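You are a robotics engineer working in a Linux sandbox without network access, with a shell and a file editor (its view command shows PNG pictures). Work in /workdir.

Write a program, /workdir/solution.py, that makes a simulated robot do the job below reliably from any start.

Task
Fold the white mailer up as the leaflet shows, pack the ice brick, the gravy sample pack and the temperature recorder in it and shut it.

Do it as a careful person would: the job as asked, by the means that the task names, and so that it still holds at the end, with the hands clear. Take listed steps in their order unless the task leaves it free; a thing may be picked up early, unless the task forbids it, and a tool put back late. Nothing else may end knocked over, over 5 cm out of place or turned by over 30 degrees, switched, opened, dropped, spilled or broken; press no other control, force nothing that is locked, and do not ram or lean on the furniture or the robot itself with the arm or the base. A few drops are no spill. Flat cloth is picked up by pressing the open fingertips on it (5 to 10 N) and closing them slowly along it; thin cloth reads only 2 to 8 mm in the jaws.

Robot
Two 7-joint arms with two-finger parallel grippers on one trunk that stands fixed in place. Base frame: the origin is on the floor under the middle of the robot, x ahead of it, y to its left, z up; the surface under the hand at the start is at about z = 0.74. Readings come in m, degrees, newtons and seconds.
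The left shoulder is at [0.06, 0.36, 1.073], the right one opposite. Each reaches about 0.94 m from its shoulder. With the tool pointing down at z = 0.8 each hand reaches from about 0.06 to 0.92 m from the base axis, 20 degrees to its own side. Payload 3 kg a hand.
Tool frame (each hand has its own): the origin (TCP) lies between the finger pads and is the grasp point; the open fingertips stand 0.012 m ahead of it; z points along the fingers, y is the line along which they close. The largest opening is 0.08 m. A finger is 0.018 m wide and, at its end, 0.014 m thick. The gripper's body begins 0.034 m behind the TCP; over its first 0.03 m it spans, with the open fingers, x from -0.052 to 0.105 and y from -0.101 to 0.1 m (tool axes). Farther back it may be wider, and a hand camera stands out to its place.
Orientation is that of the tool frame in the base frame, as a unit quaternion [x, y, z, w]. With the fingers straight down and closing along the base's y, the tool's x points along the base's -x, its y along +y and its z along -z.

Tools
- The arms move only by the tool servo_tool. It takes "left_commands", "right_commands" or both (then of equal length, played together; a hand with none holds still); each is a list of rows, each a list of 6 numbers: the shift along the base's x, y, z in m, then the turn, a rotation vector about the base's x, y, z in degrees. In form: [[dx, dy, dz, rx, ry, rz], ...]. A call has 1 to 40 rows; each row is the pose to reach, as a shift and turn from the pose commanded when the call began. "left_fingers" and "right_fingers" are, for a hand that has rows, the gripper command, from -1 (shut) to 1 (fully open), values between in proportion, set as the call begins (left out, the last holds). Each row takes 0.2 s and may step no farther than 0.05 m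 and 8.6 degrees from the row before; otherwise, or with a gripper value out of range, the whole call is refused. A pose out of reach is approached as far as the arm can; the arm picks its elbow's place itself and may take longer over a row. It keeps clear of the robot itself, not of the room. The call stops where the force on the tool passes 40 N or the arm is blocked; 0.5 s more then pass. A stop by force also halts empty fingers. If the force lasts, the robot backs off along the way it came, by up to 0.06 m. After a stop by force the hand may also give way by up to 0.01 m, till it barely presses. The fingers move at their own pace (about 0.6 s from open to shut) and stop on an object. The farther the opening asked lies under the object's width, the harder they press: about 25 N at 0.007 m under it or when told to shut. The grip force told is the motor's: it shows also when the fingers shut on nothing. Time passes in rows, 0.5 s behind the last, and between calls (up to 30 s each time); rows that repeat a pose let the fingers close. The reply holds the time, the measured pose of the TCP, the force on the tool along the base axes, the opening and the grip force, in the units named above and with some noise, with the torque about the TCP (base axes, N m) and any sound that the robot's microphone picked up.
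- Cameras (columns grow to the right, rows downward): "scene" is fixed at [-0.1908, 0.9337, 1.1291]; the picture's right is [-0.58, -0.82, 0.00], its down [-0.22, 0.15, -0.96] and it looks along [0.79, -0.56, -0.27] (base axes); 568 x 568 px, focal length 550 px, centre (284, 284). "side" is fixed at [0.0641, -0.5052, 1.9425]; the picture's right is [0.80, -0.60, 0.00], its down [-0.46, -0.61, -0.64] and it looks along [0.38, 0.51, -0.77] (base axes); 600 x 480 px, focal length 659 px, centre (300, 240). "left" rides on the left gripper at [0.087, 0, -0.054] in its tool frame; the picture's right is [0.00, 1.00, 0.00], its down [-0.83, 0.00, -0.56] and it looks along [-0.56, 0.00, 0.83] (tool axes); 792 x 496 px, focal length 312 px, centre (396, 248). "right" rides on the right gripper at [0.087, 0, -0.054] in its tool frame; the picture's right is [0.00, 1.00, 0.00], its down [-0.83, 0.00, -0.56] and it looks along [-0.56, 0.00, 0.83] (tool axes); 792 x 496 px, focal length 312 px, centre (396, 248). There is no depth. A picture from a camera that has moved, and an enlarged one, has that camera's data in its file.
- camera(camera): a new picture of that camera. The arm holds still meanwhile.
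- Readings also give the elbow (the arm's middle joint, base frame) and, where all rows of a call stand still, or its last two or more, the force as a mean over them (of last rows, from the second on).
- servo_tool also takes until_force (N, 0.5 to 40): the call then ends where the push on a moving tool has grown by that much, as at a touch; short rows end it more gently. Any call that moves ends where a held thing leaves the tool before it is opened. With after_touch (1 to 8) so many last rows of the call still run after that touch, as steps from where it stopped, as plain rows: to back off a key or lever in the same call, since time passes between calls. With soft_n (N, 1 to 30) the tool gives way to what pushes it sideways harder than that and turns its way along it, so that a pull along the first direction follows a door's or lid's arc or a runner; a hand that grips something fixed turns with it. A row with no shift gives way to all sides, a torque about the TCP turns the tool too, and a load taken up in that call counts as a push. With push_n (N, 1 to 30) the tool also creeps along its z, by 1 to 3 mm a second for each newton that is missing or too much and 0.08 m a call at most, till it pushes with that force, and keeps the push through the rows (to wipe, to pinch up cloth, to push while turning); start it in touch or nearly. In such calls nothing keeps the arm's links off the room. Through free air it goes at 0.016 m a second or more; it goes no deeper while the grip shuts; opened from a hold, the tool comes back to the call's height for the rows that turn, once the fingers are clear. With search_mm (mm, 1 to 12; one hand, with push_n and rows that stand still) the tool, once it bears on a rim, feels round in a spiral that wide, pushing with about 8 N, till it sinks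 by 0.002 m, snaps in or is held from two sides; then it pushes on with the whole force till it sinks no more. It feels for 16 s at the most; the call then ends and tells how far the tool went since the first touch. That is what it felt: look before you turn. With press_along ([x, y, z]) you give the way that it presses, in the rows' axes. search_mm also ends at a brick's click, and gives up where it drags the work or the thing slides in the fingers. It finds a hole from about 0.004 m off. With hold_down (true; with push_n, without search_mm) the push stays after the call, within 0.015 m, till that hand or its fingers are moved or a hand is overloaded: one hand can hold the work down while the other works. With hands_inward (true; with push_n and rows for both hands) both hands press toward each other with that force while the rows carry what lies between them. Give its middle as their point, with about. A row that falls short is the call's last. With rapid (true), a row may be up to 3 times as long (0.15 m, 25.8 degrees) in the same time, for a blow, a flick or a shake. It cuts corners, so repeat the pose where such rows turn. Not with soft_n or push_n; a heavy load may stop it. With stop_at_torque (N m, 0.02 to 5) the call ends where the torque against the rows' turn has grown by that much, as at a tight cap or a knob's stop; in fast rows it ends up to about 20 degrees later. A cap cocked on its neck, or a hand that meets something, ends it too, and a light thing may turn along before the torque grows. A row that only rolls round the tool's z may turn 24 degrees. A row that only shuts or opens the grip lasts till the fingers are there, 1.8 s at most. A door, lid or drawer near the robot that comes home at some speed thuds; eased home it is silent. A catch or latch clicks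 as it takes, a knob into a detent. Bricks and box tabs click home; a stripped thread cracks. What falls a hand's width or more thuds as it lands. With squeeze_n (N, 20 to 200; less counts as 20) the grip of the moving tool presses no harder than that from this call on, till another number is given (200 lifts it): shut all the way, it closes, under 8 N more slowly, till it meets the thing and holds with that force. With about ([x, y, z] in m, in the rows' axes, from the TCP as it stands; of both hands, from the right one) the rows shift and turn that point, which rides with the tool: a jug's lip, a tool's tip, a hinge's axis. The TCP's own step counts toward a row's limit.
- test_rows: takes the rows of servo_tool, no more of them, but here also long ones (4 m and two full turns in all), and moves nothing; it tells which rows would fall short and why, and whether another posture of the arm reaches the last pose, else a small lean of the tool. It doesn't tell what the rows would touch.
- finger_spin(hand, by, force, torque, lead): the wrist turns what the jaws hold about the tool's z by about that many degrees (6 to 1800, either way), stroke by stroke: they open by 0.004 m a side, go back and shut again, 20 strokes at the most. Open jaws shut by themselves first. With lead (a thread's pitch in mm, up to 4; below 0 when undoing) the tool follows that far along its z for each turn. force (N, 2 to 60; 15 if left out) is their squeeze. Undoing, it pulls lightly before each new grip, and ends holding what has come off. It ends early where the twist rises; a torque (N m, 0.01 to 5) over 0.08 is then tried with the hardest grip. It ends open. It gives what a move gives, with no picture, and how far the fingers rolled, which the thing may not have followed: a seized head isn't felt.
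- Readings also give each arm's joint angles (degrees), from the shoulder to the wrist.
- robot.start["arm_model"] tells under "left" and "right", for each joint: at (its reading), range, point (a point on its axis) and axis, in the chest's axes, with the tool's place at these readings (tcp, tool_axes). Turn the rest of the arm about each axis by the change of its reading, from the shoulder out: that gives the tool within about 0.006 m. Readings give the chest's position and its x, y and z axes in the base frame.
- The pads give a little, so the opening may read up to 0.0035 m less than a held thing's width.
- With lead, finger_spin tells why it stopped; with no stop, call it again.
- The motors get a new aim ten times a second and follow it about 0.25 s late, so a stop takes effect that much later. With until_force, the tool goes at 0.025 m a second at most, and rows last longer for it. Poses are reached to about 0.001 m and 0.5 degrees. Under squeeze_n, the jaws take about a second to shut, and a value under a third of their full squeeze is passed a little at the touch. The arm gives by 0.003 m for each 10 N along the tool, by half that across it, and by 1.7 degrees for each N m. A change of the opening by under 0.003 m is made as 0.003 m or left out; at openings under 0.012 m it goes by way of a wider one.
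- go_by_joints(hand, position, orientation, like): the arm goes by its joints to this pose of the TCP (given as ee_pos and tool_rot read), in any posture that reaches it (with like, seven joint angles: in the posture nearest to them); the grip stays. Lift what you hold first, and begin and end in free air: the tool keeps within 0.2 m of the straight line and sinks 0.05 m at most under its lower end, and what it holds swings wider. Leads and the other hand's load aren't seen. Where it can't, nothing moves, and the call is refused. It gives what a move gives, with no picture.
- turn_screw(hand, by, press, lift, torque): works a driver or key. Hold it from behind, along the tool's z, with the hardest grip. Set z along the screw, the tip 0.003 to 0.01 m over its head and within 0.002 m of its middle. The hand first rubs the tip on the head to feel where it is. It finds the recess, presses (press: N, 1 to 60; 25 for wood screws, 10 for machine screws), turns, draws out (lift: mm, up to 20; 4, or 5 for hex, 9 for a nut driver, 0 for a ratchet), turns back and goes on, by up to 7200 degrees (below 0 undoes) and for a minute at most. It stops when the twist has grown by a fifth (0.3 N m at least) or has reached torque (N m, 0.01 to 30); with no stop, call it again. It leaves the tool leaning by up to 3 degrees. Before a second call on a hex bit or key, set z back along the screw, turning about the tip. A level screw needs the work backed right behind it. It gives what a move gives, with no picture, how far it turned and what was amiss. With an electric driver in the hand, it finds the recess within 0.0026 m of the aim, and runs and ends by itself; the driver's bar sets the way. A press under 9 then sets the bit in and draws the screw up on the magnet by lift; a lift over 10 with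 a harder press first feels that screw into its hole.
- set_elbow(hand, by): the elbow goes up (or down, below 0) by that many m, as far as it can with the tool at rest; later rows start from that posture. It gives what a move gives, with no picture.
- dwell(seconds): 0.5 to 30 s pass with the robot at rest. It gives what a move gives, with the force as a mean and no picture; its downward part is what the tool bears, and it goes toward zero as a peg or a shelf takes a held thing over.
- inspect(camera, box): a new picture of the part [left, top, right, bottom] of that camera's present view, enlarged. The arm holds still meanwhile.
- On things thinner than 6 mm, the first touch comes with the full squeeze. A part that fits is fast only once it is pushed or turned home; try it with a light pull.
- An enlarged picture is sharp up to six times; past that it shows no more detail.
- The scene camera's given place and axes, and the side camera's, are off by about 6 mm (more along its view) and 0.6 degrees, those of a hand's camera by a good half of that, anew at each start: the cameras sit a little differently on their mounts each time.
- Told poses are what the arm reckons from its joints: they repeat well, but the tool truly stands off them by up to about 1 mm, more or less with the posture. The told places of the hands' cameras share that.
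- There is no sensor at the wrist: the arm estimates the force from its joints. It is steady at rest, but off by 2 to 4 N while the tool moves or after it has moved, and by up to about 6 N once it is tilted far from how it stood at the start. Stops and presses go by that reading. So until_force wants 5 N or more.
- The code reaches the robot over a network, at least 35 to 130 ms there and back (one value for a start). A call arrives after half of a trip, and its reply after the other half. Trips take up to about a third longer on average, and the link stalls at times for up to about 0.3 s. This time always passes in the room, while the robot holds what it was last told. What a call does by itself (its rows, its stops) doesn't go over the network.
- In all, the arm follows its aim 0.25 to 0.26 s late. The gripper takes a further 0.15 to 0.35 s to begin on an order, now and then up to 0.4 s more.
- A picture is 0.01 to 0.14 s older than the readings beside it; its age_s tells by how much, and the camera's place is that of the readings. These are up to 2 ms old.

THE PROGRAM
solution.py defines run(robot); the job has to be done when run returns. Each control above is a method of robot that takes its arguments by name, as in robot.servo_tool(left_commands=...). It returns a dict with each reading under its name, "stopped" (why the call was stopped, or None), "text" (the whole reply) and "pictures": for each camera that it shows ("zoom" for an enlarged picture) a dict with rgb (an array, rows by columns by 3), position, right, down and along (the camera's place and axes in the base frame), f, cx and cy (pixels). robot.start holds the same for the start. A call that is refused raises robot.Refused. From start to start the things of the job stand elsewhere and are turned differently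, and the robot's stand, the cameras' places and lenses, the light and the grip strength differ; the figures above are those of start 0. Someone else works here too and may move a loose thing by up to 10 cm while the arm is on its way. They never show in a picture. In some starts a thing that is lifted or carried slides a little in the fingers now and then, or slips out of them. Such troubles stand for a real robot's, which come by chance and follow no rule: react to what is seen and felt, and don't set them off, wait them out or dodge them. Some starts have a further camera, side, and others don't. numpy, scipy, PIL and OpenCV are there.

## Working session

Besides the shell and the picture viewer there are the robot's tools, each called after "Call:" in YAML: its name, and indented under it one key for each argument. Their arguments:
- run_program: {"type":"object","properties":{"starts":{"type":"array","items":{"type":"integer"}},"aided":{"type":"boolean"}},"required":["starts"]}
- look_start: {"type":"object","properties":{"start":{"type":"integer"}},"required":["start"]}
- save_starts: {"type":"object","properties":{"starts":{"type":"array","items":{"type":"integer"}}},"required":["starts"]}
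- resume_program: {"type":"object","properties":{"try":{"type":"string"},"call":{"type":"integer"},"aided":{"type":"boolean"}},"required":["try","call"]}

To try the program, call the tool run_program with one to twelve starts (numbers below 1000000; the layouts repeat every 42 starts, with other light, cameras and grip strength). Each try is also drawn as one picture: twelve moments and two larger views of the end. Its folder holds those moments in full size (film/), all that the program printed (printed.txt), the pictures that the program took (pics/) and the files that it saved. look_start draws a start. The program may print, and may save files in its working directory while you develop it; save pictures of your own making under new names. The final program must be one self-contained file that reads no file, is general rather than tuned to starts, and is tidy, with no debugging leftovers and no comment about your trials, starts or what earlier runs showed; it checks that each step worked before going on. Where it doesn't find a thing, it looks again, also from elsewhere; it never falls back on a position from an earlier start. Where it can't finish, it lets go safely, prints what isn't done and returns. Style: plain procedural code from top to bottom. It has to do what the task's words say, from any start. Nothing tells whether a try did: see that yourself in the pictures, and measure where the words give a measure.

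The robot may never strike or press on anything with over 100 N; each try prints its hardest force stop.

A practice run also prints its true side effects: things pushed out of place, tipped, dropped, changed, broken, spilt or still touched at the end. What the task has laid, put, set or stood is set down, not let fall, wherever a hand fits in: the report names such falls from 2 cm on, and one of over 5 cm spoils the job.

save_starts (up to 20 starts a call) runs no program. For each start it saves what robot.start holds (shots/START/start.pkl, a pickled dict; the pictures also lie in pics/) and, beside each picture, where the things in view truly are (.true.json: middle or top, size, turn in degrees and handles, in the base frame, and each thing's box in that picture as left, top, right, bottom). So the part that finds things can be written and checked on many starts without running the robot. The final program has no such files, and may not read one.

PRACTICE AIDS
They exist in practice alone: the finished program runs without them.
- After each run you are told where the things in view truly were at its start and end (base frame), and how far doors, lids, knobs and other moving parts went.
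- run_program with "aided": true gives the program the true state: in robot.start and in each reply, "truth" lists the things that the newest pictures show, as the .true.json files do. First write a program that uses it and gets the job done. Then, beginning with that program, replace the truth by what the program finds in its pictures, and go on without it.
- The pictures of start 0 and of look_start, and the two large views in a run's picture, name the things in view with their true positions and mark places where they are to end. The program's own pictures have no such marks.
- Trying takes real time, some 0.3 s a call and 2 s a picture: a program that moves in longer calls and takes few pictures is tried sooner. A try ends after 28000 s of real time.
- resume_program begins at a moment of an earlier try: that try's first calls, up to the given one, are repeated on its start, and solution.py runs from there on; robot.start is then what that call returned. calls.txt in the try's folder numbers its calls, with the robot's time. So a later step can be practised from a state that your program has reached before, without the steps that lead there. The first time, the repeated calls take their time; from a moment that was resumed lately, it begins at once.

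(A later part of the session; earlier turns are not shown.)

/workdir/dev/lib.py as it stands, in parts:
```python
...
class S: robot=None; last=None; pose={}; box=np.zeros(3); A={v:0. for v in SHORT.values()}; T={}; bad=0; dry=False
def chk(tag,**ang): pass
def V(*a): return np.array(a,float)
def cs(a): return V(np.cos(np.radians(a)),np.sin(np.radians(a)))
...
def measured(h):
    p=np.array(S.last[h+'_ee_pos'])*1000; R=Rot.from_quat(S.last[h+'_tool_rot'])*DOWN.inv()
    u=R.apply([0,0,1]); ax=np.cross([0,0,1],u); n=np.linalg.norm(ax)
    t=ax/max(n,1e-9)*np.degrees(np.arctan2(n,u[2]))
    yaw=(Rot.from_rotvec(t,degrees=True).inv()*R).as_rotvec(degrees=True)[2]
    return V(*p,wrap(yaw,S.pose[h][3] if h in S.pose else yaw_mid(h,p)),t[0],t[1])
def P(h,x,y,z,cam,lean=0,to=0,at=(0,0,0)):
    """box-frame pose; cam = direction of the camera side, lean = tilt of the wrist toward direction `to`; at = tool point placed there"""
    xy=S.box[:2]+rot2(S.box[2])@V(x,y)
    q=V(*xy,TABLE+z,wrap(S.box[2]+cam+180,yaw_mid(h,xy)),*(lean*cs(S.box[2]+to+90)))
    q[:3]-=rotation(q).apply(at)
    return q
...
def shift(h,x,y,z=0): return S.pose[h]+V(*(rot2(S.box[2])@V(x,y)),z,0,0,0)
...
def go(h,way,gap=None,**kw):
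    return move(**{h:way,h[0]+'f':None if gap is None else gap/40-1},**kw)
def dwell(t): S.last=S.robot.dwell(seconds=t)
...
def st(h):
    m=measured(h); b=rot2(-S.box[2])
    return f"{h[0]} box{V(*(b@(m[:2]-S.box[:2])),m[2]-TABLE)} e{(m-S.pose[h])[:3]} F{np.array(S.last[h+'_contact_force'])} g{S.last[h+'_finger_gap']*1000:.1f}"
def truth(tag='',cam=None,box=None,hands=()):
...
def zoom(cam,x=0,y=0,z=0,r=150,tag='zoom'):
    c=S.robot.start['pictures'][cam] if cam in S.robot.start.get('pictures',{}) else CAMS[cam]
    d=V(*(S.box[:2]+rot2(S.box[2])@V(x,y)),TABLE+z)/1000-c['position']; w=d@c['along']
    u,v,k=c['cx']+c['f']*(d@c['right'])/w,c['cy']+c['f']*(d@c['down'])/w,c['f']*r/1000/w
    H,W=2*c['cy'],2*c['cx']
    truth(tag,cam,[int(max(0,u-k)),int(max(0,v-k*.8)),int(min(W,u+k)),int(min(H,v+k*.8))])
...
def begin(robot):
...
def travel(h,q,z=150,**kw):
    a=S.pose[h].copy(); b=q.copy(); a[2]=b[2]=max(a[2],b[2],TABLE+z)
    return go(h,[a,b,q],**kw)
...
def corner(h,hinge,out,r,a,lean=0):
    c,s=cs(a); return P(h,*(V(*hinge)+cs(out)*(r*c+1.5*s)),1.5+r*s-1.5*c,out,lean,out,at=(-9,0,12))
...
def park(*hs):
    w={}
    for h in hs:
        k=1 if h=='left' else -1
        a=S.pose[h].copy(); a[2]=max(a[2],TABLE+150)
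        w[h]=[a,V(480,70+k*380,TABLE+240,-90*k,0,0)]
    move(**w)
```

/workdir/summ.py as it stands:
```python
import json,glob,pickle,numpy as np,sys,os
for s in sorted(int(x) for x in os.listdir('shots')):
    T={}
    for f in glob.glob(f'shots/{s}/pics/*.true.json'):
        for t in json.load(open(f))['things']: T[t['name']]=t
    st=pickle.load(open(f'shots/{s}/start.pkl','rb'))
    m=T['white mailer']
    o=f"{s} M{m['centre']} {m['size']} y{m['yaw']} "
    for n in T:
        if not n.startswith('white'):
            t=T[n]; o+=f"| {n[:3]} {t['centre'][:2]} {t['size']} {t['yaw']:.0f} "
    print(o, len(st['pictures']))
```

```bash
cd /workdir && cat dev/dry.py dev/arm.py dev/model.py dev/kin.py dev/mk.sh dev/body.py
```

```text
import numpy as np,sys,pickle,json,importlib.util
sys.path.insert(0,'/workdir/dev')
from kin import fk,ik
from arm import caps,segd,NAMES,frame
import model
from scipy.spatial.transform import Rotation as Rot
G=np.array([60,30,50,25,44,6,19,17,80,-83,80,-44,104,85,83,-76,-52,53,56.]); CFG={'left':(-1,-3),'right':(1,-3)}
def parts(gap):
    g=gap/2; I=np.eye(3); ry=lambda a:Rot.from_euler('y',a,degrees=True).as_matrix(); rx=lambda a:Rot.from_euler('x',a,degrees=True).as_matrix()
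    P={'body':((0,0,-47),(21,101,13),I),'body2':((0,0,-83),(31,101,23),I),'aux':((-42,0,-62),(10,13,18),I),'cam':((87,0,-54),(13,13,15),ry(-34)),
       'strut':((60,0,-83),(34,5,5),ry(-35)),'wrist':((0,0,-180),(42,42,75),I)}
    for s in(1,-1):
        P[f'tip{s}']=((0,s*(g+7),3),(9,7,9),I); P[f'fin{s}']=((0,s*(g+15),-20),(10,6,16),rx(22*s))
    return {k:(np.array(c,float),np.array(h,float),R) for k,(c,h,R) in P.items()}
def samples(P):
    o={}
    for k,(c,h,R) in P.items():
        ax=[np.linspace(-x,x,max(2,int(2*x/14)+1)) for x in h]
        o[k]=np.stack(np.meshgrid(*ax),-1).reshape(-1,3)@R.T+c
    return o
def sdf(P,pts):
    o={}
    for k,(c,h,R) in P.items():
        d=np.abs((pts-c)@R)-h; o[k]=(np.linalg.norm(np.maximum(d,0),axis=1)+np.minimum(d.max(1),0)).min()
    return o
def handhand(a,b):
    best=(1e9,'')
    for (p1,R1,g1),(p2,R2,g2) in((a,b),(b,a)):
        for k,s in samples(parts(g1)).items():
            for k2,d in sdf(parts(g2),(s@R1.T+p1-p2)@R2).items():
                if d<best[0]: best=(d,k+'/'+k2)
    return best
def cardpts(ang,box):
    R0=Rot.from_euler('z',box[2],degrees=True); T=model.frames(ang,(box[0]/1000,box[1]/1000,.74),R0); o={}
    import cv2
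    for n,(_,_,_,poly) in model.PAN.items():
        if n not in CP:
            poly=np.array(poly,float); e=[a+(b-a)*t for a,b in zip(poly,np.roll(poly,1,0)) for t in np.linspace(0,1,int(np.linalg.norm(a-b)/5)+2)]
            g=[(x,y) for x in np.arange(poly[:,0].min(),poly[:,0].max(),7) for y in np.arange(poly[:,1].min(),poly[:,1].max(),7) if cv2.pointPolygonTest(poly.astype(np.float32),(x,y),False)>0]
            CP[n]=np.c_[np.array(e+g),np.zeros(len(e)+len(g))]
        o[n]=CP[n]@T[n][0].T+T[n][1]*1000
    return o
CP={}
def handcard(hand,ang,box,lim=4):
    p,R,g=hand; P=parts(g); out=[]
    for n,pts in cardpts(ang,box).items():
        for k,d in sdf(P,(pts-p)@R).items():
            if d-1.5<lim: out.append(f'{k}/{n}:{d-1.5:.0f}')
    return out
def armarm(ql,qr):
    m=segd(caps('left',ql,G,*CFG['left']),caps('right',qr,G,*CFG['right']))-G[:8,None]-G[None,:8]
    return m.min()-5,NAMES[m.argmin()//8]+'/'+NAMES[m.argmin()%8]
class Refused(Exception): pass
class Dry:
    Refused=Refused
    def __init__(s,n):
        s.start=pickle.load(open(f'/workdir/shots/{n}/start.pkl','rb')); st=s.start
        s.q={h:np.array(st[h+'_joint angles']) for h in CFG}; s.p={h:np.array(st[h+'_ee_pos']) for h in CFG}; s.R={h:Rot.from_quat(st[h+'_tool_rot']) for h in CFG}; s.g={h:80 for h in CFG}
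        T={}
        for c in('scene','side','left','right'):
            for t in json.load(open(f'/workdir/shots/{n}/pics/000_{c}.true.json'))['things']: T[t['name']]=t
        st['truth']=[t for t in T.values() if 'now' not in t]; s.n=0
    def rep(s):
        r={'text':'time_s','stopped':None,'pictures':s.start['pictures']}
        for h in CFG: r.update({h+'_ee_pos':s.p[h],h+'_tool_rot':s.R[h].as_quat(),h+'_contact_force':[0,0,0],h+'_finger_gap':s.g[h]/1000,h+'_joint angles':list(s.q[h]),h+'_wrist_torque':[0,0,0]})
        return r
    def camera(s,**k): return s.rep()
    inspect=dwell=camera
    def hand(s,h): return (s.p[h]*1000,s.R[h].as_matrix(),s.g[h])
    def servo_tool(s,**k):
        s.n+=1; hs=[h for h in CFG if h+'_commands' in k]; p0=dict(s.p); R0=dict(s.R); W={}
        def note(key,v,t):
            if key not in W or v<W[key][0]: W[key]=(v,t)
        for h in CFG:
            if h+'_fingers' in k: s.g[h]=(k[h+'_fingers']+1)*40
        N=len(k[hs[0]+'_commands'])
        for i in range(N):
            for h in hs:
                r=k[h+'_commands'][i]; s.p[h]=p0[h]+r[:3]; s.R[h]=Rot.from_rotvec(r[3:],degrees=True)*R0[h]
            if i%3 and i<N-1: continue
            for h in hs:
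                s.q[h],e=ik(h,s.p[h],s.R[h],s.q[h],iters=30)
                if e>1e-3: note(h+' reach',-e*1000,f'row {i} {s.q[h].round()}')
                p,R,g=s.hand(h)
                for n,pts in samples(parts(g)).items():
                    z=(pts@R.T+p)[:,2].min()-740
                    if z<8 and not n.startswith('tip'): note(h+' table',z,n)
            d,t=armarm(s.q['left'],s.q['right'])
            if d<12: note('arm',d,t+f' row {i}/{N}')
            if np.linalg.norm(s.p['left']-s.p['right'])<.27:
                d,t=handhand(s.hand('left'),s.hand('right'))
                if d<12: note('hand',d,t+f' row {i}/{N}')
        if W:
            f=sys._getframe()
            while f.f_code.co_name!='run' and not f.f_code.co_name.startswith(('step','fold_','do_')): f=f.f_back
            print(f'!! call {s.n} line {f.f_lineno}:',{a:(round(b[0]),b[1]) for a,b in W.items()},file=sys.__stdout__)
        return s.rep()
if __name__=='__main__':
    import os
    sp=importlib.util.spec_from_file_location('sol','/workdir/solution.py'); m=importlib.util.module_from_spec(sp); sp.loader.exec_module(m)
    os.chdir('/tmp'); r=Dry(int(sys.argv[1])); m.S.dry=True
    def chk(tag,**ang):
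        m.S.A.update(ang)
        for h in CFG:
            o=handcard(r.hand(h),{k:v for k,v in m.S.A.items()},m.S.box)
            if o: print('  chk',tag,h,' '.join(o),file=sys.__stdout__)
    m.chk=chk
    m.run(r); print('dry done',r.n,'calls',file=sys.__stdout__)
import numpy as np,sys
sys.path.insert(0,'/workdir/dev')
from kin import fk,ik
def segd(A,B):
    # A (n,2,3), B (m,2,3) -> (n,m) distances
    p=A[:,None,0];d1=A[:,None,1]-p;q=B[None,:,0];d2=B[None,:,1]-q;r=p-q
    a=(d1*d1).sum(-1)+1e-9;e=(d2*d2).sum(-1)+1e-9;f=(d2*r).sum(-1);c=(d1*r).sum(-1);b=(d1*d2).sum(-1)
    s=np.clip((b*f-c*e)/(a*e-b*b+1e-9),0,1);t=np.clip((b*s+f)/e,0,1);s=np.clip((b*t-c)/a,0,1);t=np.clip((b*s+f)/e,0,1)
    return np.linalg.norm(r+d1*s[...,None]-d2*t[...,None],axis=-1)
def frame(h,q):
    x,M,P,A=fk(h,q,True); x=x*1000;P=P*1000
    n=np.cross(A[4],A[5]); t=np.linalg.solve(np.c_[A[4],-A[5],n],P[5]-P[4]); W=P[4]+t[0]*A[4]
    z=M[:,2]; O=x+z*((W-x)@z); z5=A[4]*np.sign(A[4]@(W-P[3]))
    x6=(O-W)/np.linalg.norm(O-W); y=np.cross(z,x6)
    return x,M,W,O,z5,y
NAMES=['fore','bar','j6','l6','l7','pilot','handU','handL']
G0=np.array([60,30,50,45,45,25,35,22, 80,-40,80,-50,70,72,80,-75,-50,70,45.])
def caps(h,q,g=G0,sg=1,ps=1,fr=None):
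    x,M,W,O,z5,y=fr or frame(h,q); z=M[:,2]; y=y*sg
    pd=M[:,0]*np.cos(np.radians(g[18]*ps))+M[:,1]*np.sin(np.radians(g[18]*ps))
    return np.array([[W-z5*310,W-z5*210],[W+y*g[8]-z5*40,W+y*g[8]*.8-z5*200],[W+y*g[9],W+y*g[10]],[W,O],[O+z*g[11],O+z*g[12]],
      [O+z*82,O+z*82+pd*g[17]],[x+z*g[15]-M[:,1]*g[13],x+z*g[15]+M[:,1]*g[13]],[x+z*g[16]-M[:,1]*g[14],x+z*g[16]+M[:,1]*g[14]]])
if __name__=='__main__':
    import pickle
    from scipy.optimize import least_squares
    D=pickle.load(open('/workdir/runs/027_start13/meet.pkl','rb'))
    D=[d for d in D if 'passed its limit' not in d['text']]; print(len(D))
    FR=[{h:frame(h,d[h+'_joint angles']) for h in('left','right')} for d in D]
    print(np.linalg.norm(FR[0]['left'][3]-FR[0]['left'][0]),np.linalg.norm(FR[0]['left'][3]-FR[0]['left'][2]))
    def res(g,cfg,full=False):
        o=[segd(caps('left',0,g,cfg[0],cfg[2],f['left']),caps('right',0,g,cfg[1],cfg[3],f['right']))-g[:8,None]-g[None,:8] for f in FR]
        return o if full else np.r_[[m.min()-5 for m in o],(g-G0)*0.08]
    best=[]
    import itertools
    for cfg in itertools.product((1,-1),(1,-1),(1,-1,3,-3),(1,-1,3,-3)):
        if abs(cfg[2])!=abs(cfg[3]): continue
        r=least_squares(res,G0,args=(cfg,),loss='soft_l1',f_scale=3,max_nfev=12); best.append((r.cost,cfg,r.x))
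    best.sort(key=lambda b:b[0])
    for b in best[:4]: print(round(b[0]),b[1],b[2].round())
    c,cfg,g=best[0]
    print([(round(m.min()),NAMES[m.argmin()//8],NAMES[m.argmin()%8]) for m in res(g,cfg,True)])
import numpy as np,cv2,json
from scipy.spatial.transform import Rotation as Rot
from PIL import Image
# panels in flat box coordinates (mm): parent, hinge point, hinge axis (positive = fold up/in), outline
def mir(P): return [(x,-y) for x,y in P][::-1]
def mx(P): return [(-x,y) for x,y in P][::-1]
EAR=[(62,95),(126,95),(124,125),(110,150),(66,150),(62,146)]
WING=[(131,87),(236,87),(216,147),(178,147),(155,129),(141,114),(133,100)]
PAN={'base':(None,None,None,[(-58.9,-98.3),(58.9,-98.3),(58.9,98.3),(-58.9,98.3)]),
 'F':('base',(-58.9,0),(0,1),[(-127.7,-95),(-58.9,-95),(-58.9,95),(-127.7,95)]),
 'B':('base',(58.9,0),(0,-1),[(58.9,-95),(127.9,-95),(127.9,95),(58.9,95)]),
 'lid':('B',(127.9,0),(0,-1),[(127.9,-87),(242.7,-87),(242.7,87),(127.9,87)]),
 'tuck':('lid',(242.7,0),(0,-1),[(242.7,-83.5),(288,-83.5),(300,-78),(305,-66),(305,66),(300,78),(288,83.5),(242.7,83.5)])}
for s,k,m in (('L',1,lambda P:P),('R',-1,mir)):
    PAN[s+'o']=('base',(0,98.3*k),(k,0),m([(-60.5,98.3),(60.5,98.3),(60.5,167.3),(-60.5,167.3)]))
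    PAN[s+'t']=(s+'o',(0,167.3*k),(k,0),m([(-56.5,167.3),(56.5,167.3),(56.5,173.8),(-56.5,173.8)]))
    PAN[s+'i']=(s+'t',(0,173.8*k),(k,0),m([(-56.5,173.8),(56.5,173.8),(54,242),(-54,242)]))
    PAN[s+'Be']=('B',(0,95*k),(k,0),m(EAR))
    PAN[s+'Fe']=('F',(0,95*k),(k,0),m(mx(EAR)))
    PAN[s+'w']=('lid',(0,87*k),(k,0),m(WING))
def frames(ang,C=(0,0,0),R0=None):
    T={'base':(np.eye(3) if R0 is None else R0.as_matrix(),np.array(C,float)+[0,0,0.0015])}
    for n,(par,p,a,_) in PAN.items():
        if par is None: continue
        Q=Rot.from_rotvec(np.array([*a,0.])*np.radians(ang.get(n,0))).as_matrix(); p=np.array([*p,0])/1000
        R,t=T[par]; T[n]=(R@Q,t+R@(p-Q@p))
    return T
def card(ang,C=(0,0,0),R0=None):
    T=frames(ang,C,R0)
    return {n:(np.c_[np.array(PAN[n][3])/1000,np.zeros(len(PAN[n][3]))]@T[n][0].T+T[n][1]) for n in PAN}
def boxp(x,y,z): return np.array([(a,b,c) for a in x for b in y for c in z])/1000
def hand(gap=0):
    g=gap*500
    P={'body':np.r_[boxp((-19,19),(-96,96),(-34,)),boxp((-21,21),(-101,101),(-42,)),boxp((-31,31),(-101,101),(-92,-100)),boxp((-25,25),(-90,90),(-112,))],
       'cam':np.array([(87,0,-54)])/1000+boxp((-13,13),(-13,13),(-15,15))@Rot.from_euler('y',-34,degrees=True).as_matrix().T,
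       'strut':np.r_[boxp((28,36),(-5,5),(-108,-98)),boxp((84,92),(-5,5),(-68,-58))],
       'aux':boxp((-52,-34),(-13,13),(-92,-55)),
       'wrist':np.array([(45*np.cos(a),45*np.sin(a),z) for a in np.arange(8)*np.pi/4 for z in(-112,-260)])/1000}
    for s in (1,-1):
        P[f'tip{s}']=boxp((-9,9),(s*g,s*(g+14)),(-6,12))
        P[f'fin{s}']=np.r_[boxp((-9,9),(s*(g+7),s*(g+14)),(-6,)),boxp((-10.5,10.5),(s*(g+13),s*(g+26)),(-26,-34))]
    return P
def load(f):
    c=json.load(open(f.replace('.png','.json'))); c['rgb']=np.array(Image.open(f).convert('RGB')); return c
def proj(c,P):
    d=P-np.array(c['position']); z=d@np.array(c['along'])
    return np.stack([c['cx']+c['f']*(d@np.array(c['right']))/z, c['cy']+c['f']*(d@np.array(c['down']))/z],-1)
def draw_hand(im,c,p,R,gap,col=(0,255,0)):
    for n,P in hand(gap).items():
        uv=proj(c,R.apply(P)+p)-0.5
        cv2.polylines(im,[(cv2.convexHull(uv.astype(np.float32))*16).astype(np.int32)],True,col,1,cv2.LINE_AA,4)
def draw_card(im,c,ang,C,R0,col=(255,0,0)):
    for n,P in card(ang,C,R0).items():
        cv2.polylines(im,[((proj(c,P)-0.5)*16).astype(np.int32)],True,col,1,cv2.LINE_AA,4)
import numpy as np,pickle
from scipy.spatial.transform import Rotation as Rot
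from scipy.optimize import least_squares
st=pickle.load(open('/workdir/shots/0/start.pkl','rb'))
AM=st['arm_model']; CH=np.array([0,0,1.073])
def rod(a,t):
    K=np.array([[0,-a[2],a[1]],[a[2],0,-a[0]],[-a[1],a[0],0]]); return np.eye(3)+np.sin(t)*K+(1-np.cos(t))*K@K
def fk(h,q,full=False):
    m=AM[h]; R=np.eye(3); t=np.zeros(3); P=[];A=[]
    for i in range(7):
        a=np.array(m['axis'][i]); a=a/np.linalg.norm(a); p=np.array(m['point'][i])
        P.append(R@p+t+CH); A.append(R@a)
        Q=rod(a,np.radians(q[i]-m['at'][i])); t=t+R@(p-Q@p); R=R@Q
    out=(R@np.array(m['tcp'])+t+CH, R@np.array(m['tool_axes']).T)
    return out+(np.array(P),np.array(A)) if full else out
def ik(h,p,R,q0=None,margin=3,iters=150):
    m=AM[h]; rg=np.array(m['range']); q=np.array(m['at'] if q0 is None else q0,float)
    Rm=R.as_matrix()
    for it in range(iters):
        x,M,P,A=fk(h,q,True)
        e=np.r_[p-x,0.3*Rot.from_matrix(Rm@M.T).as_rotvec()]
        if np.linalg.norm(e)<2e-4: break
        J=np.r_[np.cross(A,x-P).T,0.3*A.T]
        free=np.ones(7,bool)
        for _ in range(3):
            Jf=J*free
            dq=np.degrees(Jf.T@np.linalg.solve(Jf@Jf.T+1e-4*np.eye(6),e))
            hit=((q+dq<rg[:,0]+margin)|(q+dq>rg[:,1]-margin))&free&((q<=rg[:,0]+margin+1e-6)|(q>=rg[:,1]-margin-1e-6))
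            if not hit.any(): break
            free&=~hit
        dq*=min(1,10/np.abs(dq).max())
        q=np.clip(q+dq,rg[:,0]+margin,rg[:,1]-margin)
    return q,np.linalg.norm(e)
if __name__=='__main__':
    print(fk('left',[-12.9, 24.0, -5.1, 148.0, 13.9, 8.6, -121.5]),fk('right',[37.7, 52.5, 17.4, 90.0, -20.9, 40.8, -25.4]))
    DOWN=Rot.from_quat([0,1,0,0])
    for h in('left','right'):
      for p in ([0.5,0.1,0.76],[0.5,0.25,0.76],[0.5,-0.05,0.76]):
        q,e=ik(h,np.array(p),DOWN); print(h,p,q.round(),round(e,4))
#!/bin/bash
# usage: dev/mk.sh [dry-start] < body ; builds solution.py from lib + body
cd /workdir; cat > dev/body.py; cat dev/lib.py dev/body.py > solution.py
[ -n "$1" ] && python3 dev/dry.py $1
def run(robot):
    begin(robot); L,R=HANDS; park(L,R)
    zoom('side',-60,0,0,110)
    hold_floor(L,-10,70,90,gap=80,depth=6)
    hinge=(-58.9,-80); out=180; Lf=68.8
    for over,lean,top in ((2,2.2,12),(1.2,2.2,12),(3,2.2,60)):
        truth()
        def tip(r,a,dz=0): c,s=cs(a); return P(R,*(V(*hinge)+cs(out)*(r*c-over-min(a,30)*.05)),dz+r*s+14*np.sin(np.radians(lean)),out+90,lean,out,at=(0,40,12))
        travel(R,tip(Lf+over+5,0,6),gap=80,z=40); go(R,tip(Lf+over+5,0,-0.7),step=1.5)
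        go(R,tip(Lf,0,-0.7),step=1); z0=measured(R)[2]
        print('--',over,lean,st(L),st(R))
        o=''
        for a in range(0,top,3):
            go(R,[tip(Lf,x) for x in np.arange(a+1.5,a+3.1,1.5)]); truth()
            o+=f" {S.A['F']:.1f}/s{measured(R)[2]-z0-Lf*np.sin(np.radians(S.A['F'])):.1f}/{S.last['right_contact_force'][0]:.0f},{S.last['right_contact_force'][2]:.0f}"
        print(o); chk('top',F=top)
        if top>50: zoom('scene',0,0,0,150)
        go(R,shift(R,-15,0)); truth('rest')
```

View /workdir/start0/pics/000_side.png

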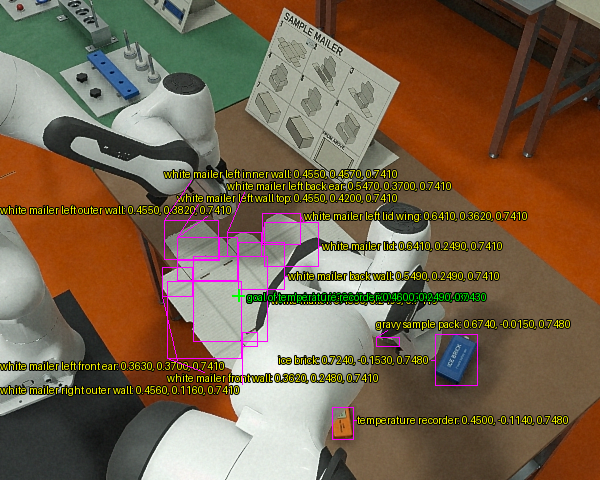

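View /workdir/start0/pics/000_scene.png

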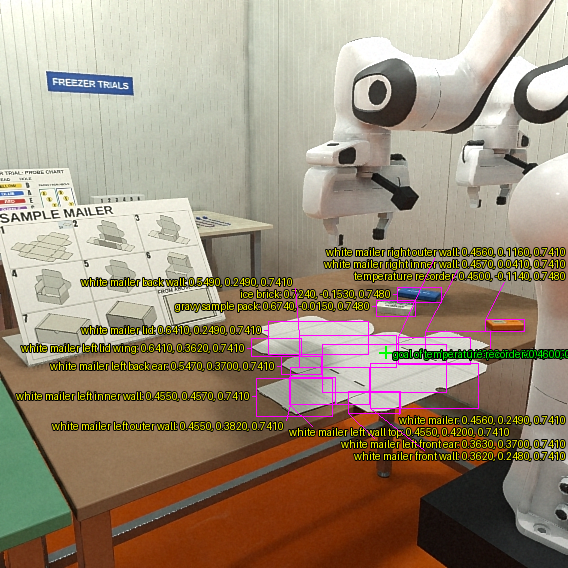

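```bash
cd /workdir && python3 summ.py 2>/dev/null | head -30; cat shots/13/pics/000_side.true.json | head -c 3500; ls pics runs | head -60
```

```text
0 M[0.456, 0.249, 0.741] [0.196, 0.118, 0.003] y-90.0 | ice [0.724, -0.153] [0.109, 0.052, 0.017] 23 | gra [0.674, -0.015] [0.085, 0.052, 0.017] -146 | tem [0.45, -0.114] [0.072, 0.036, 0.016] -122  4
1 M[0.435, 0.2, 0.741] [0.196, 0.118, 0.003] y-102.0 | ice [0.402, -0.209] [0.109, 0.052, 0.017] -109 | gra [0.566, -0.284] [0.085, 0.052, 0.017] 21 | tem [0.577, -0.107] [0.072, 0.036, 0.016] -46  4
2 M[0.548, 0.176, 0.741] [0.196, 0.118, 0.003] y-122.0 | ice [0.575, -0.138] [0.109, 0.052, 0.017] 76 | gra [0.445, -0.204] [0.085, 0.052, 0.017] 70 | tem [0.67, -0.254] [0.072, 0.036, 0.016] -46  4
3 M[0.541, 0.143, 0.741] [0.196, 0.118, 0.003] y-26.0 | ice [0.419, -0.265] [0.109, 0.052, 0.017] 35 | gra [0.68, -0.27] [0.085, 0.052, 0.017] -150 | tem [0.562, -0.197] [0.072, 0.036, 0.016] 64  4
4 M[0.382, 0.284, 0.741] [0.196, 0.118, 0.003] y-72.0 | ice [0.665, -0.132] [0.109, 0.052, 0.017] 112 | gra [0.471, -0.058] [0.085, 0.052, 0.017] 14 | tem [0.328, -0.091] [0.072, 0.036, 0.016] 66  4
5 M[0.47, 0.168, 0.741] [0.196, 0.118, 0.003] y-79.0 | ice [0.391, -0.245] [0.109, 0.052, 0.017] 51 | gra [0.512, -0.143] [0.085, 0.052, 0.017] 165 | tem [0.649, -0.168] [0.072, 0.036, 0.016] 138  4
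6 M[0.548, 0.261, 0.741] [0.196, 0.118, 0.003] y-130.0 | ice [0.489, -0.002] [0.109, 0.052, 0.017] 37 | gra [0.466, -0.153] [0.085, 0.052, 0.017] 33 | tem [0.707, -0.08] [0.072, 0.036, 0.016] 12  4
7 M[0.543, 0.179, 0.741] [0.196, 0.118, 0.003] y172.0 | ice [0.464, -0.238] [0.109, 0.052, 0.017] -20 | gra [0.641, -0.199] [0.085, 0.052, 0.017] 37 | tem [0.754, -0.03] [0.072, 0.036, 0.016] -61  4
8 M[0.508, 0.188, 0.741] [0.196, 0.118, 0.003] y-62.0 | ice [0.442, -0.203] [0.109, 0.052, 0.017] -98 | gra [0.568, -0.113] [0.085, 0.052, 0.017] 99 | tem [0.416, -0.053] [0.072, 0.036, 0.016] 66  4
9 M[0.588, 0.178, 0.741] [0.196, 0.118, 0.003] y-137.0 | ice [0.463, -0.301] [0.109, 0.052, 0.017] -46 | gra [0.546, -0.176] [0.085, 0.052, 0.017] 0 | tem [0.638, -0.132] [0.072, 0.036, 0.016] -98  4
10 M[0.626, 0.175, 0.741] [0.196, 0.118, 0.003] y-52.0 | ice [0.56, -0.026] [0.109, 0.052, 0.017] 167 | gra [0.547, -0.136] [0.085, 0.052, 0.017] 18 | tem [0.837, -0.057] [0.072, 0.036, 0.016] 33  4
11 M[0.537, 0.253, 0.741] [0.196, 0.118, 0.003] y-96.0 | ice [0.465, -0.156] [0.109, 0.052, 0.017] -47 | gra [0.397, 0.034] [0.085, 0.052, 0.017] 104 | tem [0.639, -0.116] [0.072, 0.036, 0.016] -93  4
12 M[0.608, 0.291, 0.741] [0.196, 0.118, 0.003] y-19.0 | ice [0.527, -0.123] [0.109, 0.052, 0.017] 42 | gra [0.632, 0.064] [0.085, 0.052, 0.017] 117 | tem [0.743, 0.052] [0.072, 0.036, 0.016] 27  4
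13 M[0.509, 0.205, 0.741] [0.196, 0.118, 0.003] y-91.0 | ice [0.441, -0.219] [0.109, 0.052, 0.017] 154 | gra [0.604, -0.243] [0.085, 0.052, 0.017] 106 | tem [0.697, -0.028] [0.072, 0.036, 0.016] -155  4
14 M[0.574, 0.244, 0.741] [0.196, 0.118, 0.003] y19.0 | ice [0.367, -0.027] [0.109, 0.052, 0.017] -167 | gra [0.491, 0.004] [0.085, 0.052, 0.017] 164 | tem [0.655, 0.025] [0.072, 0.036, 0.016] 20  4
15 M[0.535, 0.204, 0.741] [0.196, 0.118, 0.003] y-102.0 | ice [0.819, -0.145] [0.109, 0.052, 0.017] -64 | gra [0.634, -0.209] [0.085, 0.052, 0.017] -178 | tem [0.493, -0.128] [0.072, 0.036, 0.016] -150  4
16 M[0.473, 0.165, 0.741] [0.196, 0.118, 0.003] y-113.0 | ice [0.36, -0.176] [0.109, 0.052, 0.017] -118 | gra [0.526, -0.186] [0.085, 0.052, 0.017] 18 | tem [0.501, -0.056] [0.072, 0.036, 0.016] 27  4
17 M[0.561, 0.145, 0.741] [0.196, 0.118, 0.003] y-100.0 | ice [0.391, -0.159] [0.109, 0.052, 0.017] 107 | gra [0.539, -0.188] [0.085, 0.052, 0.017] 69 | tem [0.7, -0.154] [0.072, 0.036, 0.016] -15  4
18 M[0.48, 0.222, 0.741] [0.196, 0.118, 0.003] y-74.0 | ice [0.464, -0.1] [0.109, 0.052, 0.017] -51 | gra [0.716, -0.084] [0.085, 0.052, 0.017] 43 | tem [0.583, -0.294] [0.072, 0.036, 0.016] 127  4
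19 M[0.529, 0.244, 0.741] [0.196, 0.118, 0.003] y-113.0 | ice [0.462, -0.179] [0.109, 0.052, 0.017] -150 | gra [0.595, -0.152] [0.085, 0.052, 0.017] -38 | tem [0.778, -0.071] [0.072, 0.036, 0.016] -161  4
{"time_s": 0.0, "things": [{"name": "white mailer", "centre": [0.509, 0.205, 0.741], "size": [0.196, 0.118, 0.003], "yaw": -91.0, "tilt": 0, "foot_top_z": [0.74, 0.743], "box": [283, 257, 367, 322]}, {"name": "ice brick", "centre": [0.441, -0.219, 0.748], "size": [0.109, 0.052, 0.017], "yaw": 154.0, "tilt": 0, "foot_top_z": [0.74, 0.757], "box": [408, 203, 443, 229]}, {"name": "white mailer inside", "top": [0.513, 0.205, 0.743], "size": [0.152, 0.091], "yaw": -91.0}, {"name": "gravy sample pack", "centre": [0.604, -0.243, 0.748], "size": [0.085, 0.052, 0.017], "yaw": 106.0, "tilt": 0, "foot_top_z": [0.74, 0.757], "box": [371, 184, 393, 205]}, {"name": "temperature recorder", "centre": [0.697, -0.028, 0.748], "size": [0.072, 0.036, 0.016], "yaw": -155.0, "tilt": 0, "foot_top_z": [0.74, 0.756], "box": [308, 209, 333, 221]}, {"name": "white mailer left back ear", "centre": [0.604, 0.324, 0.741], "handles": [[0.6, 0.345, 0.741]], "moves": "turns", "axis": [1.0, -0.02, 0.0], "pivot": [0.605, 0.298, 0.741], "now": 0.0, "shut_open": [90.0, 0.0], "box": [254, 285, 283, 309]}, {"name": "white mailer left outer wall", "centre": [0.512, 0.338, 0.741], "moves": "turns", "axis": [1.0, -0.02, 0.0], "pivot": [0.511, 0.303, 0.741], "now": -0.0, "shut_open": [90.0, 0.0], "box": [264, 298, 322, 341]}, {"name": "white mailer left wall top", "centre": [0.512, 0.376, 0.741], "moves": "turns", "axis": [1.0, -0.02, 0.0], "pivot": [0.512, 0.372, 0.741], "now": 0.0, "shut_open": [90.0, 0.0], "box": [263, 315, 302, 341]}, {"name": "white mailer left lid wing", "centre": [0.697, 0.314, 0.741], "handles":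 [[0.709, 0.34, 0.741]], "moves": "turns", "axis": [1.0, -0.02, 0.0], "pivot": [0.695, 0.288, 0.741], "now": 0.0, "shut_open": [90.0, 0.0], "box": [225, 265, 265, 288]}, {"name": "white mailer left inner wall", "centre": [0.513, 0.413, 0.741], "handles": [[0.514, 0.439, 0.741]], "moves": "turns", "axis": [1.0, -0.02, 0.0], "pivot": [0.513, 0.379, 0.741], "now": 0.0, "shut_open": [90.0, 0.0], "box": [244, 317, 301, 360]}, {"name": "white mailer back wall", "centre": [0.603, 0.203, 0.741], "moves": "turns", "axis": [-0.02, -1.0, 0.0], "pivot": [0.568, 0.204, 0.741], "now": -0.0, "shut_open": [90.0, 0.0], "box": [263, 247, 329, 297]}, {"name": "white mailer lid", "centre": [0.695, 0.201, 0.741], "moves": "turns", "axis": [-0.02, -1.0, 0.0], "pivot": [0.637, 0.202, 0.741], "now": -0.0, "shut_open": [90.0, 0.0], "box": [234, 232, 308, 283]}, {"name": "white mailer right inner wall", "centre": [0.505, -0.003, 0.741], "handles": [[0.505, -0.03, 0.741]], "moves": "turns", "axis": [-1.0, 0.02, 0.0], "pivot": [0.506, 0.031, 0.741], "now": 0.0, "shut_open": [90.0, 0.0], "box": [348, 232, 393, 260]}, {"name": "white mailer left front ear", "centre": [0.419, 0.328, 0.741], "handles": [[0.424, 0.348, 0.741]], "moves": "turns", "axis": [1.0, -0.02, 0.0], "pivot": [0.417, 0.301, 0.741], "now": -0.0, "shut_open": [90.0, 0.0], "box": [311, 321, 347, 347]}, {"name": "white mailer right wall top", "centre": [0.506, 0.034, 0.741], "moves": "turns", "axis": [-1.0, 0.02, 0.0], "pivot": [0.506, 0.037, 0.741], "now": 0.0, "shut_open": [90.0, 0.0], "box": [346, 243, 382, 261]}, {"name": "white mailer front wall", "centre": [0.416, 0.207, 0.741], "moves": "turns", "axis": [0.02, 1.0, 0.0], "pivot": [0.45, 0.206, 0.741], "now": 0.0, "shut_open": [90.0, 0.0], "box": [323, 276, 390, 336]}]}pics:
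a.png
all_left.png
b.png
leaf.png

runs:
002_start0
003_start0
004_start0
005_start0
006_start0
007_start0
008_start13
009_start13
010_start13
011_start13
012_start13
013_start13
014_start13
015_start13
016_start13
017_start13
018_start13
019_start13
020_start13
021_start13
022_start7
023_start7
024_start7
025_start7
026_start13
027_start13
```

```bash
cd /workdir
python3 - <<'EOF'
import re
s=open('/workdir/dev/dry.py').read()
s=s.replace("""            print(f'!! call {s.n} line {f.f_lineno}:',{a:(round(b[0]),b[1]) for a,b in W.items()},file=sys.__stdout__)""","""            D=REP.setdefault(f.f_lineno,{})
            for a,b in W.items():
                if a not in D or b[0]<D[a][0]: D[a]=b""")
s=s.replace("class Refused","REP={}\nclass Refused",1)
s=s.replace("m.run(r); print('dry done'","m.run(r)\n    src=open('/workdir/solution.py').read().split('\\n')\n    for l,W in REP.items(): print('!!',src[l-1].strip()[:50],{a:(round(b[0]),b[1]) for a,b in W.items()},file=sys.__stdout__)\n    print('dry done'")
open('/workdir/dev/dry.py','w').write(s)
s=open('/workdir/dev/lib.py').read()
s+='''
def press(h,x,y,cam,lean=0,gap=80,n=20,z=3,to=None,via=150):
    to=cam if to is None else to
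    at=(9*np.sign(lean)*cs(to-cam)[0],0,12)
    travel(h,P(h,x,y,z+8,cam,lean,to,at),gap=gap,z=via); go(h,P(h,x,y,z-1.5,cam,lean,to,at),step=2)
    go(h,S.pose[h],hold=9,push_n=n,hold_down=True,press_along=[0,0,-1])
    S.pose[h]=measured(h) if not S.dry else S.pose[h]
'''
open('/workdir/dev/lib.py','w').write(s)
EOF
dev/mk.sh 7 <<'EOF'
def run(robot):
    begin(robot); L,R=HANDS; park(L,R)
    zoom('side',-60,0,0,110)
    press(R,5,20,0,lean=15,n=22); print(st(R)); dwell(1); print(st(R))
    hinge=(-58.9,0); out=180; Lf=68.8; over=4
    def tip(r,a,dz=0): c,s=cs(a); return P(L,*(V(*hinge)+cs(out)*(r*c-over-min(a,30)*.05)),dz+r*s,out,at=(-9,0,12))
    travel(L,tip(Lf+over+5,0,6),gap=80); go(L,tip(Lf+over+5,0,-0.7),step=1.5)
    go(L,tip(Lf,0,-0.7),step=1); truth('push',hands=[L,R])
    go(L,[tip(Lf,a) for a in np.linspace(0,30,11)]); truth('30',hands=[L,R]); chk('30',F=30)
    go(L,[tip(Lf,a) for a in np.linspace(30,55,7)]); truth('55',hands=[L,R]); chk('55',F=55)
    for a in (70,85,100):
        go(L,[corner(L,hinge,out,56,x,lean=(x-55)*.6) for x in (a-10,a-5,a)],hold=2); truth(a,hands=[L,R]); chk(a,F=a)
    zoom('scene',0,0,0,200)
    go(L,shift(L,-60,0),step=10); truth('rest',hands=[L,R])
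EOF
```

```text
  chk 30 left tip1/F:-3 tip-1/F:-3
  chk 30 right tip1/base:-1 tip-1/base:-1
  chk 55 left tip1/F:-3 tip-1/F:-3
  chk 55 right tip1/base:-1 tip-1/base:-1
  chk 70 left tip1/F:-2 fin1/F:1 tip-1/F:-2 fin-1/F:1
  chk 70 right tip1/base:-1 tip-1/base:-1
  chk 85 left tip1/F:0 fin1/F:3 tip-1/F:0 fin-1/F:3
  chk 85 right tip1/base:-1 tip-1/base:-1
  chk 100 left tip1/F:0 tip-1/F:0
  chk 100 right tip1/base:-1 tip-1/base:-1
!! travel(L,tip(Lf+over+5,0,6),gap=80); go(L,tip(Lf+o {'arm': (0, 'j6/j6 row 4/5')}
!! go(L,tip(Lf,0,-0.7),step=1); truth('push',hands=[L {'arm': (-8, 'j6/j6 row 8/9')}
!! go(L,[tip(Lf,a) for a in np.linspace(0,30,11)]); t {'arm': (-9, 'j6/j6 row 10/11')}
!! go(L,[tip(Lf,a) for a in np.linspace(30,55,7)]); t {'arm': (-11, 'j6/j6 row 6/7')}
!! go(L,[corner(L,hinge,out,56,x,lean=(x-55)*.6) for  {'arm': (-12, 'j6/j6 row 0/5')}
dry done 13 calls
```

```bash
cd /workdir && sed -i 's/press(R,5,20,0,lean=15,n=22)/press(R,15,40,0,lean=19,n=22)/; s/hinge=(-58.9,0)/hinge=(-58.9,-45)/; s/tip(Lf+over+5,0,6),gap=80/tip(Lf+over+5,0,6),gap=40/' dev/body.py && cp dev/body.py /tmp/b.py && dev/mk.sh 7 < /tmp/b.py | grep -v chk
```

```text
!! go(L,tip(Lf,0,-0.7),step=1); truth('push',hands=[L {'arm': (7, 'j6/j6 row 8/9')}
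!! go(L,[tip(Lf,a) for a in np.linspace(0,30,11)]); t {'arm': (7, 'j6/j6 row 10/11')}
!! go(L,[tip(Lf,a) for a in np.linspace(30,55,7)]); t {'arm': (6, 'j6/j6 row 6/7')}
!! go(L,[corner(L,hinge,out,56,x,lean=(x-55)*.6) for  {'arm': (0, 'j6/j6 row 0/5')}
dry done 13 calls
```

Call:
run_program:
  starts: [7]
  aided: true

```text
start 7: the program ran to its end; ended at 32 s after 16 calls; force stops 0; side effects: sample box is still touched; picture: runs/028_start7/film.png
truly, at the start (base frame, m): white mailer middle [0.543, 0.179, 0.741], turned 172.0 degrees; ice brick middle [0.464, -0.238, 0.748], turned -20.0 degrees; white mailer inside top [0.543, 0.175, 0.743], turned 172.0 degrees; gravy sample pack middle [0.641, -0.199, 0.748], turned 37.0 degrees; temperature recorder middle [0.754, -0.03, 0.748], turned -61.0 degrees; white mailer front wall middle [0.555, 0.271, 0.741], turned to 0.0 degrees (shut 90.0, open 0.0); white mailer left front ear middle [0.676, 0.254, 0.741], turned to -0.0 degrees (shut 90.0, open 0.0); white mailer left outer wall middle [0.675, 0.161, 0.741], turned to -0.0 degrees (shut 90.0, open 0.0); white mailer left wall top middle [0.712, 0.156, 0.741], turned to 0.0 degrees (shut 90.0, open 0.0); white mailer back wall middle [0.531, 0.086, 0.741], turned to -0.0 degrees (shut 90.0, open 0.0); white mailer right front ear middle [0.435, 0.286, 0.741], turned to -0.0 degrees (shut 90.0, open 0.0); white mailer left back ear middle [0.651, 0.072, 0.741], turned to 0.0 degrees (shut 90.0, open 0.0); white mailer left inner wall middle [0.749, 0.152, 0.741], turned to 0.0 degrees (shut 90.0, open 0.0); white mailer right outer wall middle [0.411, 0.197, 0.741], turned to -0.0 degrees (shut 90.0, open 0.0); white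 mailer right wall top middle [0.374, 0.202, 0.741], turned to -0.0 degrees (shut 90.0, open 0.0); white mailer right back ear middle [0.411, 0.104, 0.741], turned to 0.0 degrees (shut 90.0, open 0.0)
truly, at the end (base frame, m): white mailer middle [0.544, 0.178, 0.741], turned 173.0 degrees; ice brick middle [0.464, -0.238, 0.748], turned -20.0 degrees; white mailer inside top [0.544, 0.174, 0.743], turned 173.0 degrees; gravy sample pack middle [0.641, -0.199, 0.748], turned 37.0 degrees; temperature recorder middle [0.754, -0.03, 0.748], turned -61.0 degrees; white mailer front wall middle [0.555, 0.271, 0.746], turned to 8.0 degrees (shut 90.0, open 0.0); white mailer back wall middle [0.533, 0.085, 0.741], turned to 0.0 degrees (shut 90.0, open 0.0); white mailer left outer wall middle [0.676, 0.163, 0.741], turned to 0.0 degrees (shut 90.0, open 0.0); white mailer right front ear middle [0.435, 0.284, 0.746], turned to -0.0 degrees (shut 90.0, open 0.0); white mailer left back ear middle [0.654, 0.073, 0.742], turned to 0.0 degrees (shut 90.0, open 0.0); white mailer left front ear middle [0.675, 0.255, 0.746], turned to 0.0 degrees (shut 90.0, open 0.0); white mailer left wall top middle [0.714, 0.158, 0.742], turned to -0.0 degrees (shut 90.0, open 0.0); white mailer right outer wall middle [0.412, 0.194, 0.742], turned to 0.0 degrees (shut 90.0, open 0.0); white mailer left inner wall middle [0.751, 0.154, 0.742], turned to -0.0 degrees (shut 90.0, open 0.0); white mailer lid middle [0.522, -0.006, 0.742], turned to -0.0 degrees (shut 90.0, open 0.0); white mailer right back ear middle [0.413, 0.101, 0.742], turned to 0.0 degrees (shut 90.0, open 0.0)
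truly, parts that move: white mailer front wall turns from 90 (shut) to 0 (open) degrees: 0 at the start, 0 to 28.4 on the way, 8 at the end; white mailer left front ear turns from 90 (shut) to 0 (open) degrees: -0 at the start, -0 to -0 on the way, 0 at the end; white mailer left outer wall turns from 90 (shut) to 0 (open) degrees: -0 at the start, -0 to -0 on the way, 0 at the end; white mailer left wall top turns from 90 (shut) to 0 (open) degrees: 0 at the start, 0 to 0 on the way, -0 at the end; white mailer back wall turns from 90 (shut) to 0 (open) degrees: -0 at the start, -0 to -0 on the way, 0 at the end; white mailer right front ear turns from 90 (shut) to 0 (open) degrees: -0 at the start, -0 to -0 on the way, -0 at the end; white mailer left back ear turns from 90 (shut) to 0 (open) degrees: 0 at the start, 0 to 0 on the way, 0 at the end; white mailer left inner wall turns from 90 (shut) to 0 (open) degrees: 0 at the start, 0 to 0 on the way, -0 at the end
```

```bash
cd /workdir && cat $(ls -d runs/*|tail -1)/log.txt
```

```text
[begin]  M(543,179,1) th-98 tilt0
[zoom]  M(543,179,1) th-98 tilt0
r box[10.  40.8 17.1] e[0. 0. 0.] F[-3.9 -2.7 21.8] g80.0
r box[10.  40.8 17.1] e[0. 0. 0.] F[-3.6 -2.7 21.9] g80.0
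[push]  M(544,180,1) th-98 tilt0 l box[-135.6  -46.3   12.2] e[0.1 4.  0.9] F[-1.2 12.4  3. ] g40.0 r box[11.  40.2 17. ] e[ 0.3  0.1 -0.1] F[-3.2 -2.5 22. ] g80.0
[30]  M(544,179,1) th-97 tilt0 F=28 l box[-127.8  -43.8   46.8] e[-0.3  4.1  0.4] F[ 0.1 10.4  0.8] g40.0 r box[11.1 40.3 17. ] e[ 0.6 -0.3 -0.1] F[-2.3 -3.2 21.8] g80.0
[55]  M(544,178,1) th-97 tilt0 F=8 l box[-102.6  -45.6   68.5] e[-0.5 -0.2  0.1] F[-0.7 -0.1  0.4] g40.0 r box[10.2 40.3 17.2] e[ 0.8 -0.4  0.1] F[-1.8 -3.6 22. ] g79.8
[70]  M(544,178,1) th-97 tilt0 F=8 l box[-90.2 -45.5  64.7] e[-0.5  0.1  0.6] F[-2.2 -0.3  0.3] g40.0 r box[10.1 40.3 17.2] e[ 0.8 -0.3  0.1] F[-1.6 -3.4 21.7] g79.8
[85]  M(544,178,1) th-97 tilt0 F=8 l box[-77.5 -44.9  65.8] e[ 0.1 -0.   0. ] F[0.6 0.1 1.2] g40.0 r box[10.  40.4 17.2] e[ 0.9 -0.3  0.1] F[-1.3 -3.  21.5] g79.8
[100]  M(544,178,1) th-97 tilt0 F=8 l box[-64.1 -44.9  64. ] e[ 0.1 -0.   0.5] F[-0.3  0.9  1.7] g40.0 r box[ 9.9 40.4 17.2] e[ 0.9 -0.2  0.1] F[-1.2 -3.2 21.5] g79.8
[zoom]  M(544,178,1) th-97 tilt0 F=8
[rest]  M(544,178,1) th-97 tilt0 F=8 l box[-123.9  -45.7   63.9] e[-0.8 -0.1  0.4] F[ 0.  -0.2  1.6] g40.0 r box[ 9.9 40.4 17.2] e[ 0.9 -0.2  0.1] F[-1.5 -2.8 21.6] g79.8
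```

```bash
cd /workdir && cat >> dev/lib.py <<'EOF'
def edge_pose(h,hinge,out,L,a,depth=0,lean=0,over=0,radial=True):
    """finger's inner side face on the flap's end at angle a, tip `depth` below its lower corner"""
    c,s=cs(a); d=V(L*c+1.5*s,1.5+L*s-1.5*c)-over*(V(c,s) if radial else V(1,0))
    return P(h,*(V(*hinge)+cs(out)*d[0]),d[1],out,lean,out,at=(-9,0,12-depth))
EOF
dev/mk.sh 7 <<'EOF' | grep -v chk
def run(robot):
    begin(robot); L,R=HANDS; park(L,R)
    zoom('side',-60,0,0,110)
    press(R,15,40,0,lean=19,n=28); print(st(R))
    hinge=(-58.9,-45); out=180; Lf=68.8
    E=lambda a,depth=0,lean=0,over=0,radial=True: edge_pose(L,hinge,out,Lf,a,depth,lean,over,radial)
    travel(L,E(0,-6,0,-6),gap=40); go(L,E(0,.7,0,-6),step=1.5)
    go(L,E(0,.7,0,4),step=1); truth('push',hands=[L,R])
    go(L,[E(a,.7+a*.02,0,4) for a in np.linspace(0,24,9)]); truth('24',hands=[L])
    for i in range(3): dwell(2); truth('dw',hands=[L])
    go(L,shift(L,-20,0),step=3); truth('rest',hands=[L])
    a0=S.A['F']; d0=Lf*np.sin(np.radians(a0))-1.5
    go(L,E(a0,d0,0,-6),step=3); go(L,E(a0,d0,0,3,False),step=1); truth('push',hands=[L])
    go(L,[E(a,d0,(a-a0)*.4,3,False) for a in np.linspace(a0,40,10)],hold=3); truth(40,hands=[L])
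    go(L,[E(a,d0+(13-d0)*(a-40)/30,(a-a0)*.4,3*(70-a)/30,False) for a in np.linspace(40,70,8)],hold=3); truth(70,hands=[L])
    for a in (85,100,115):
        go(L,[corner(L,hinge,out,56,x,lean=25+(x-70)*.3) for x in (a-10,a-5,a)],hold=3); truth(a,hands=[L,R]); chk(a,F=a)
    dwell(10); truth('dw',hands=[L])
    zoom('scene',0,0,0,200)
    for a in (100,85,70):
        go(L,[corner(L,hinge,out,56,x,lean=25+(x-70)*.3) for x in (a+10,a+5,a)],hold=3); truth(a,hands=[L])
    go(L,shift(L,-40,0),step=10,hold=3); truth('rest',hands=[L,R])
EOF
```

```text
!! go(L,E(0,.7,0,4),step=1); truth('push',hands=[L,R] {'arm': (7, 'j6/j6 row 9/10')}
!! go(L,[E(a,.7+a*.02,0,4) for a in np.linspace(0,24, {'arm': (7, 'j6/j6 row 0/9')}
!! go(L,shift(L,-20,0),step=3); truth('rest',hands=[L {'arm': (9, 'j6/j6 row 0/7')}
!! go(L,E(a0,d0,0,-6),step=3); go(L,E(a0,d0,0,3,False {'arm': (7, 'j6/j6 row 8/9')}
!! go(L,[E(a,d0,(a-a0)*.4,3,False) for a in np.linspa {'arm': (7, 'j6/j6 row 0/13')}
dry done 20 calls
```

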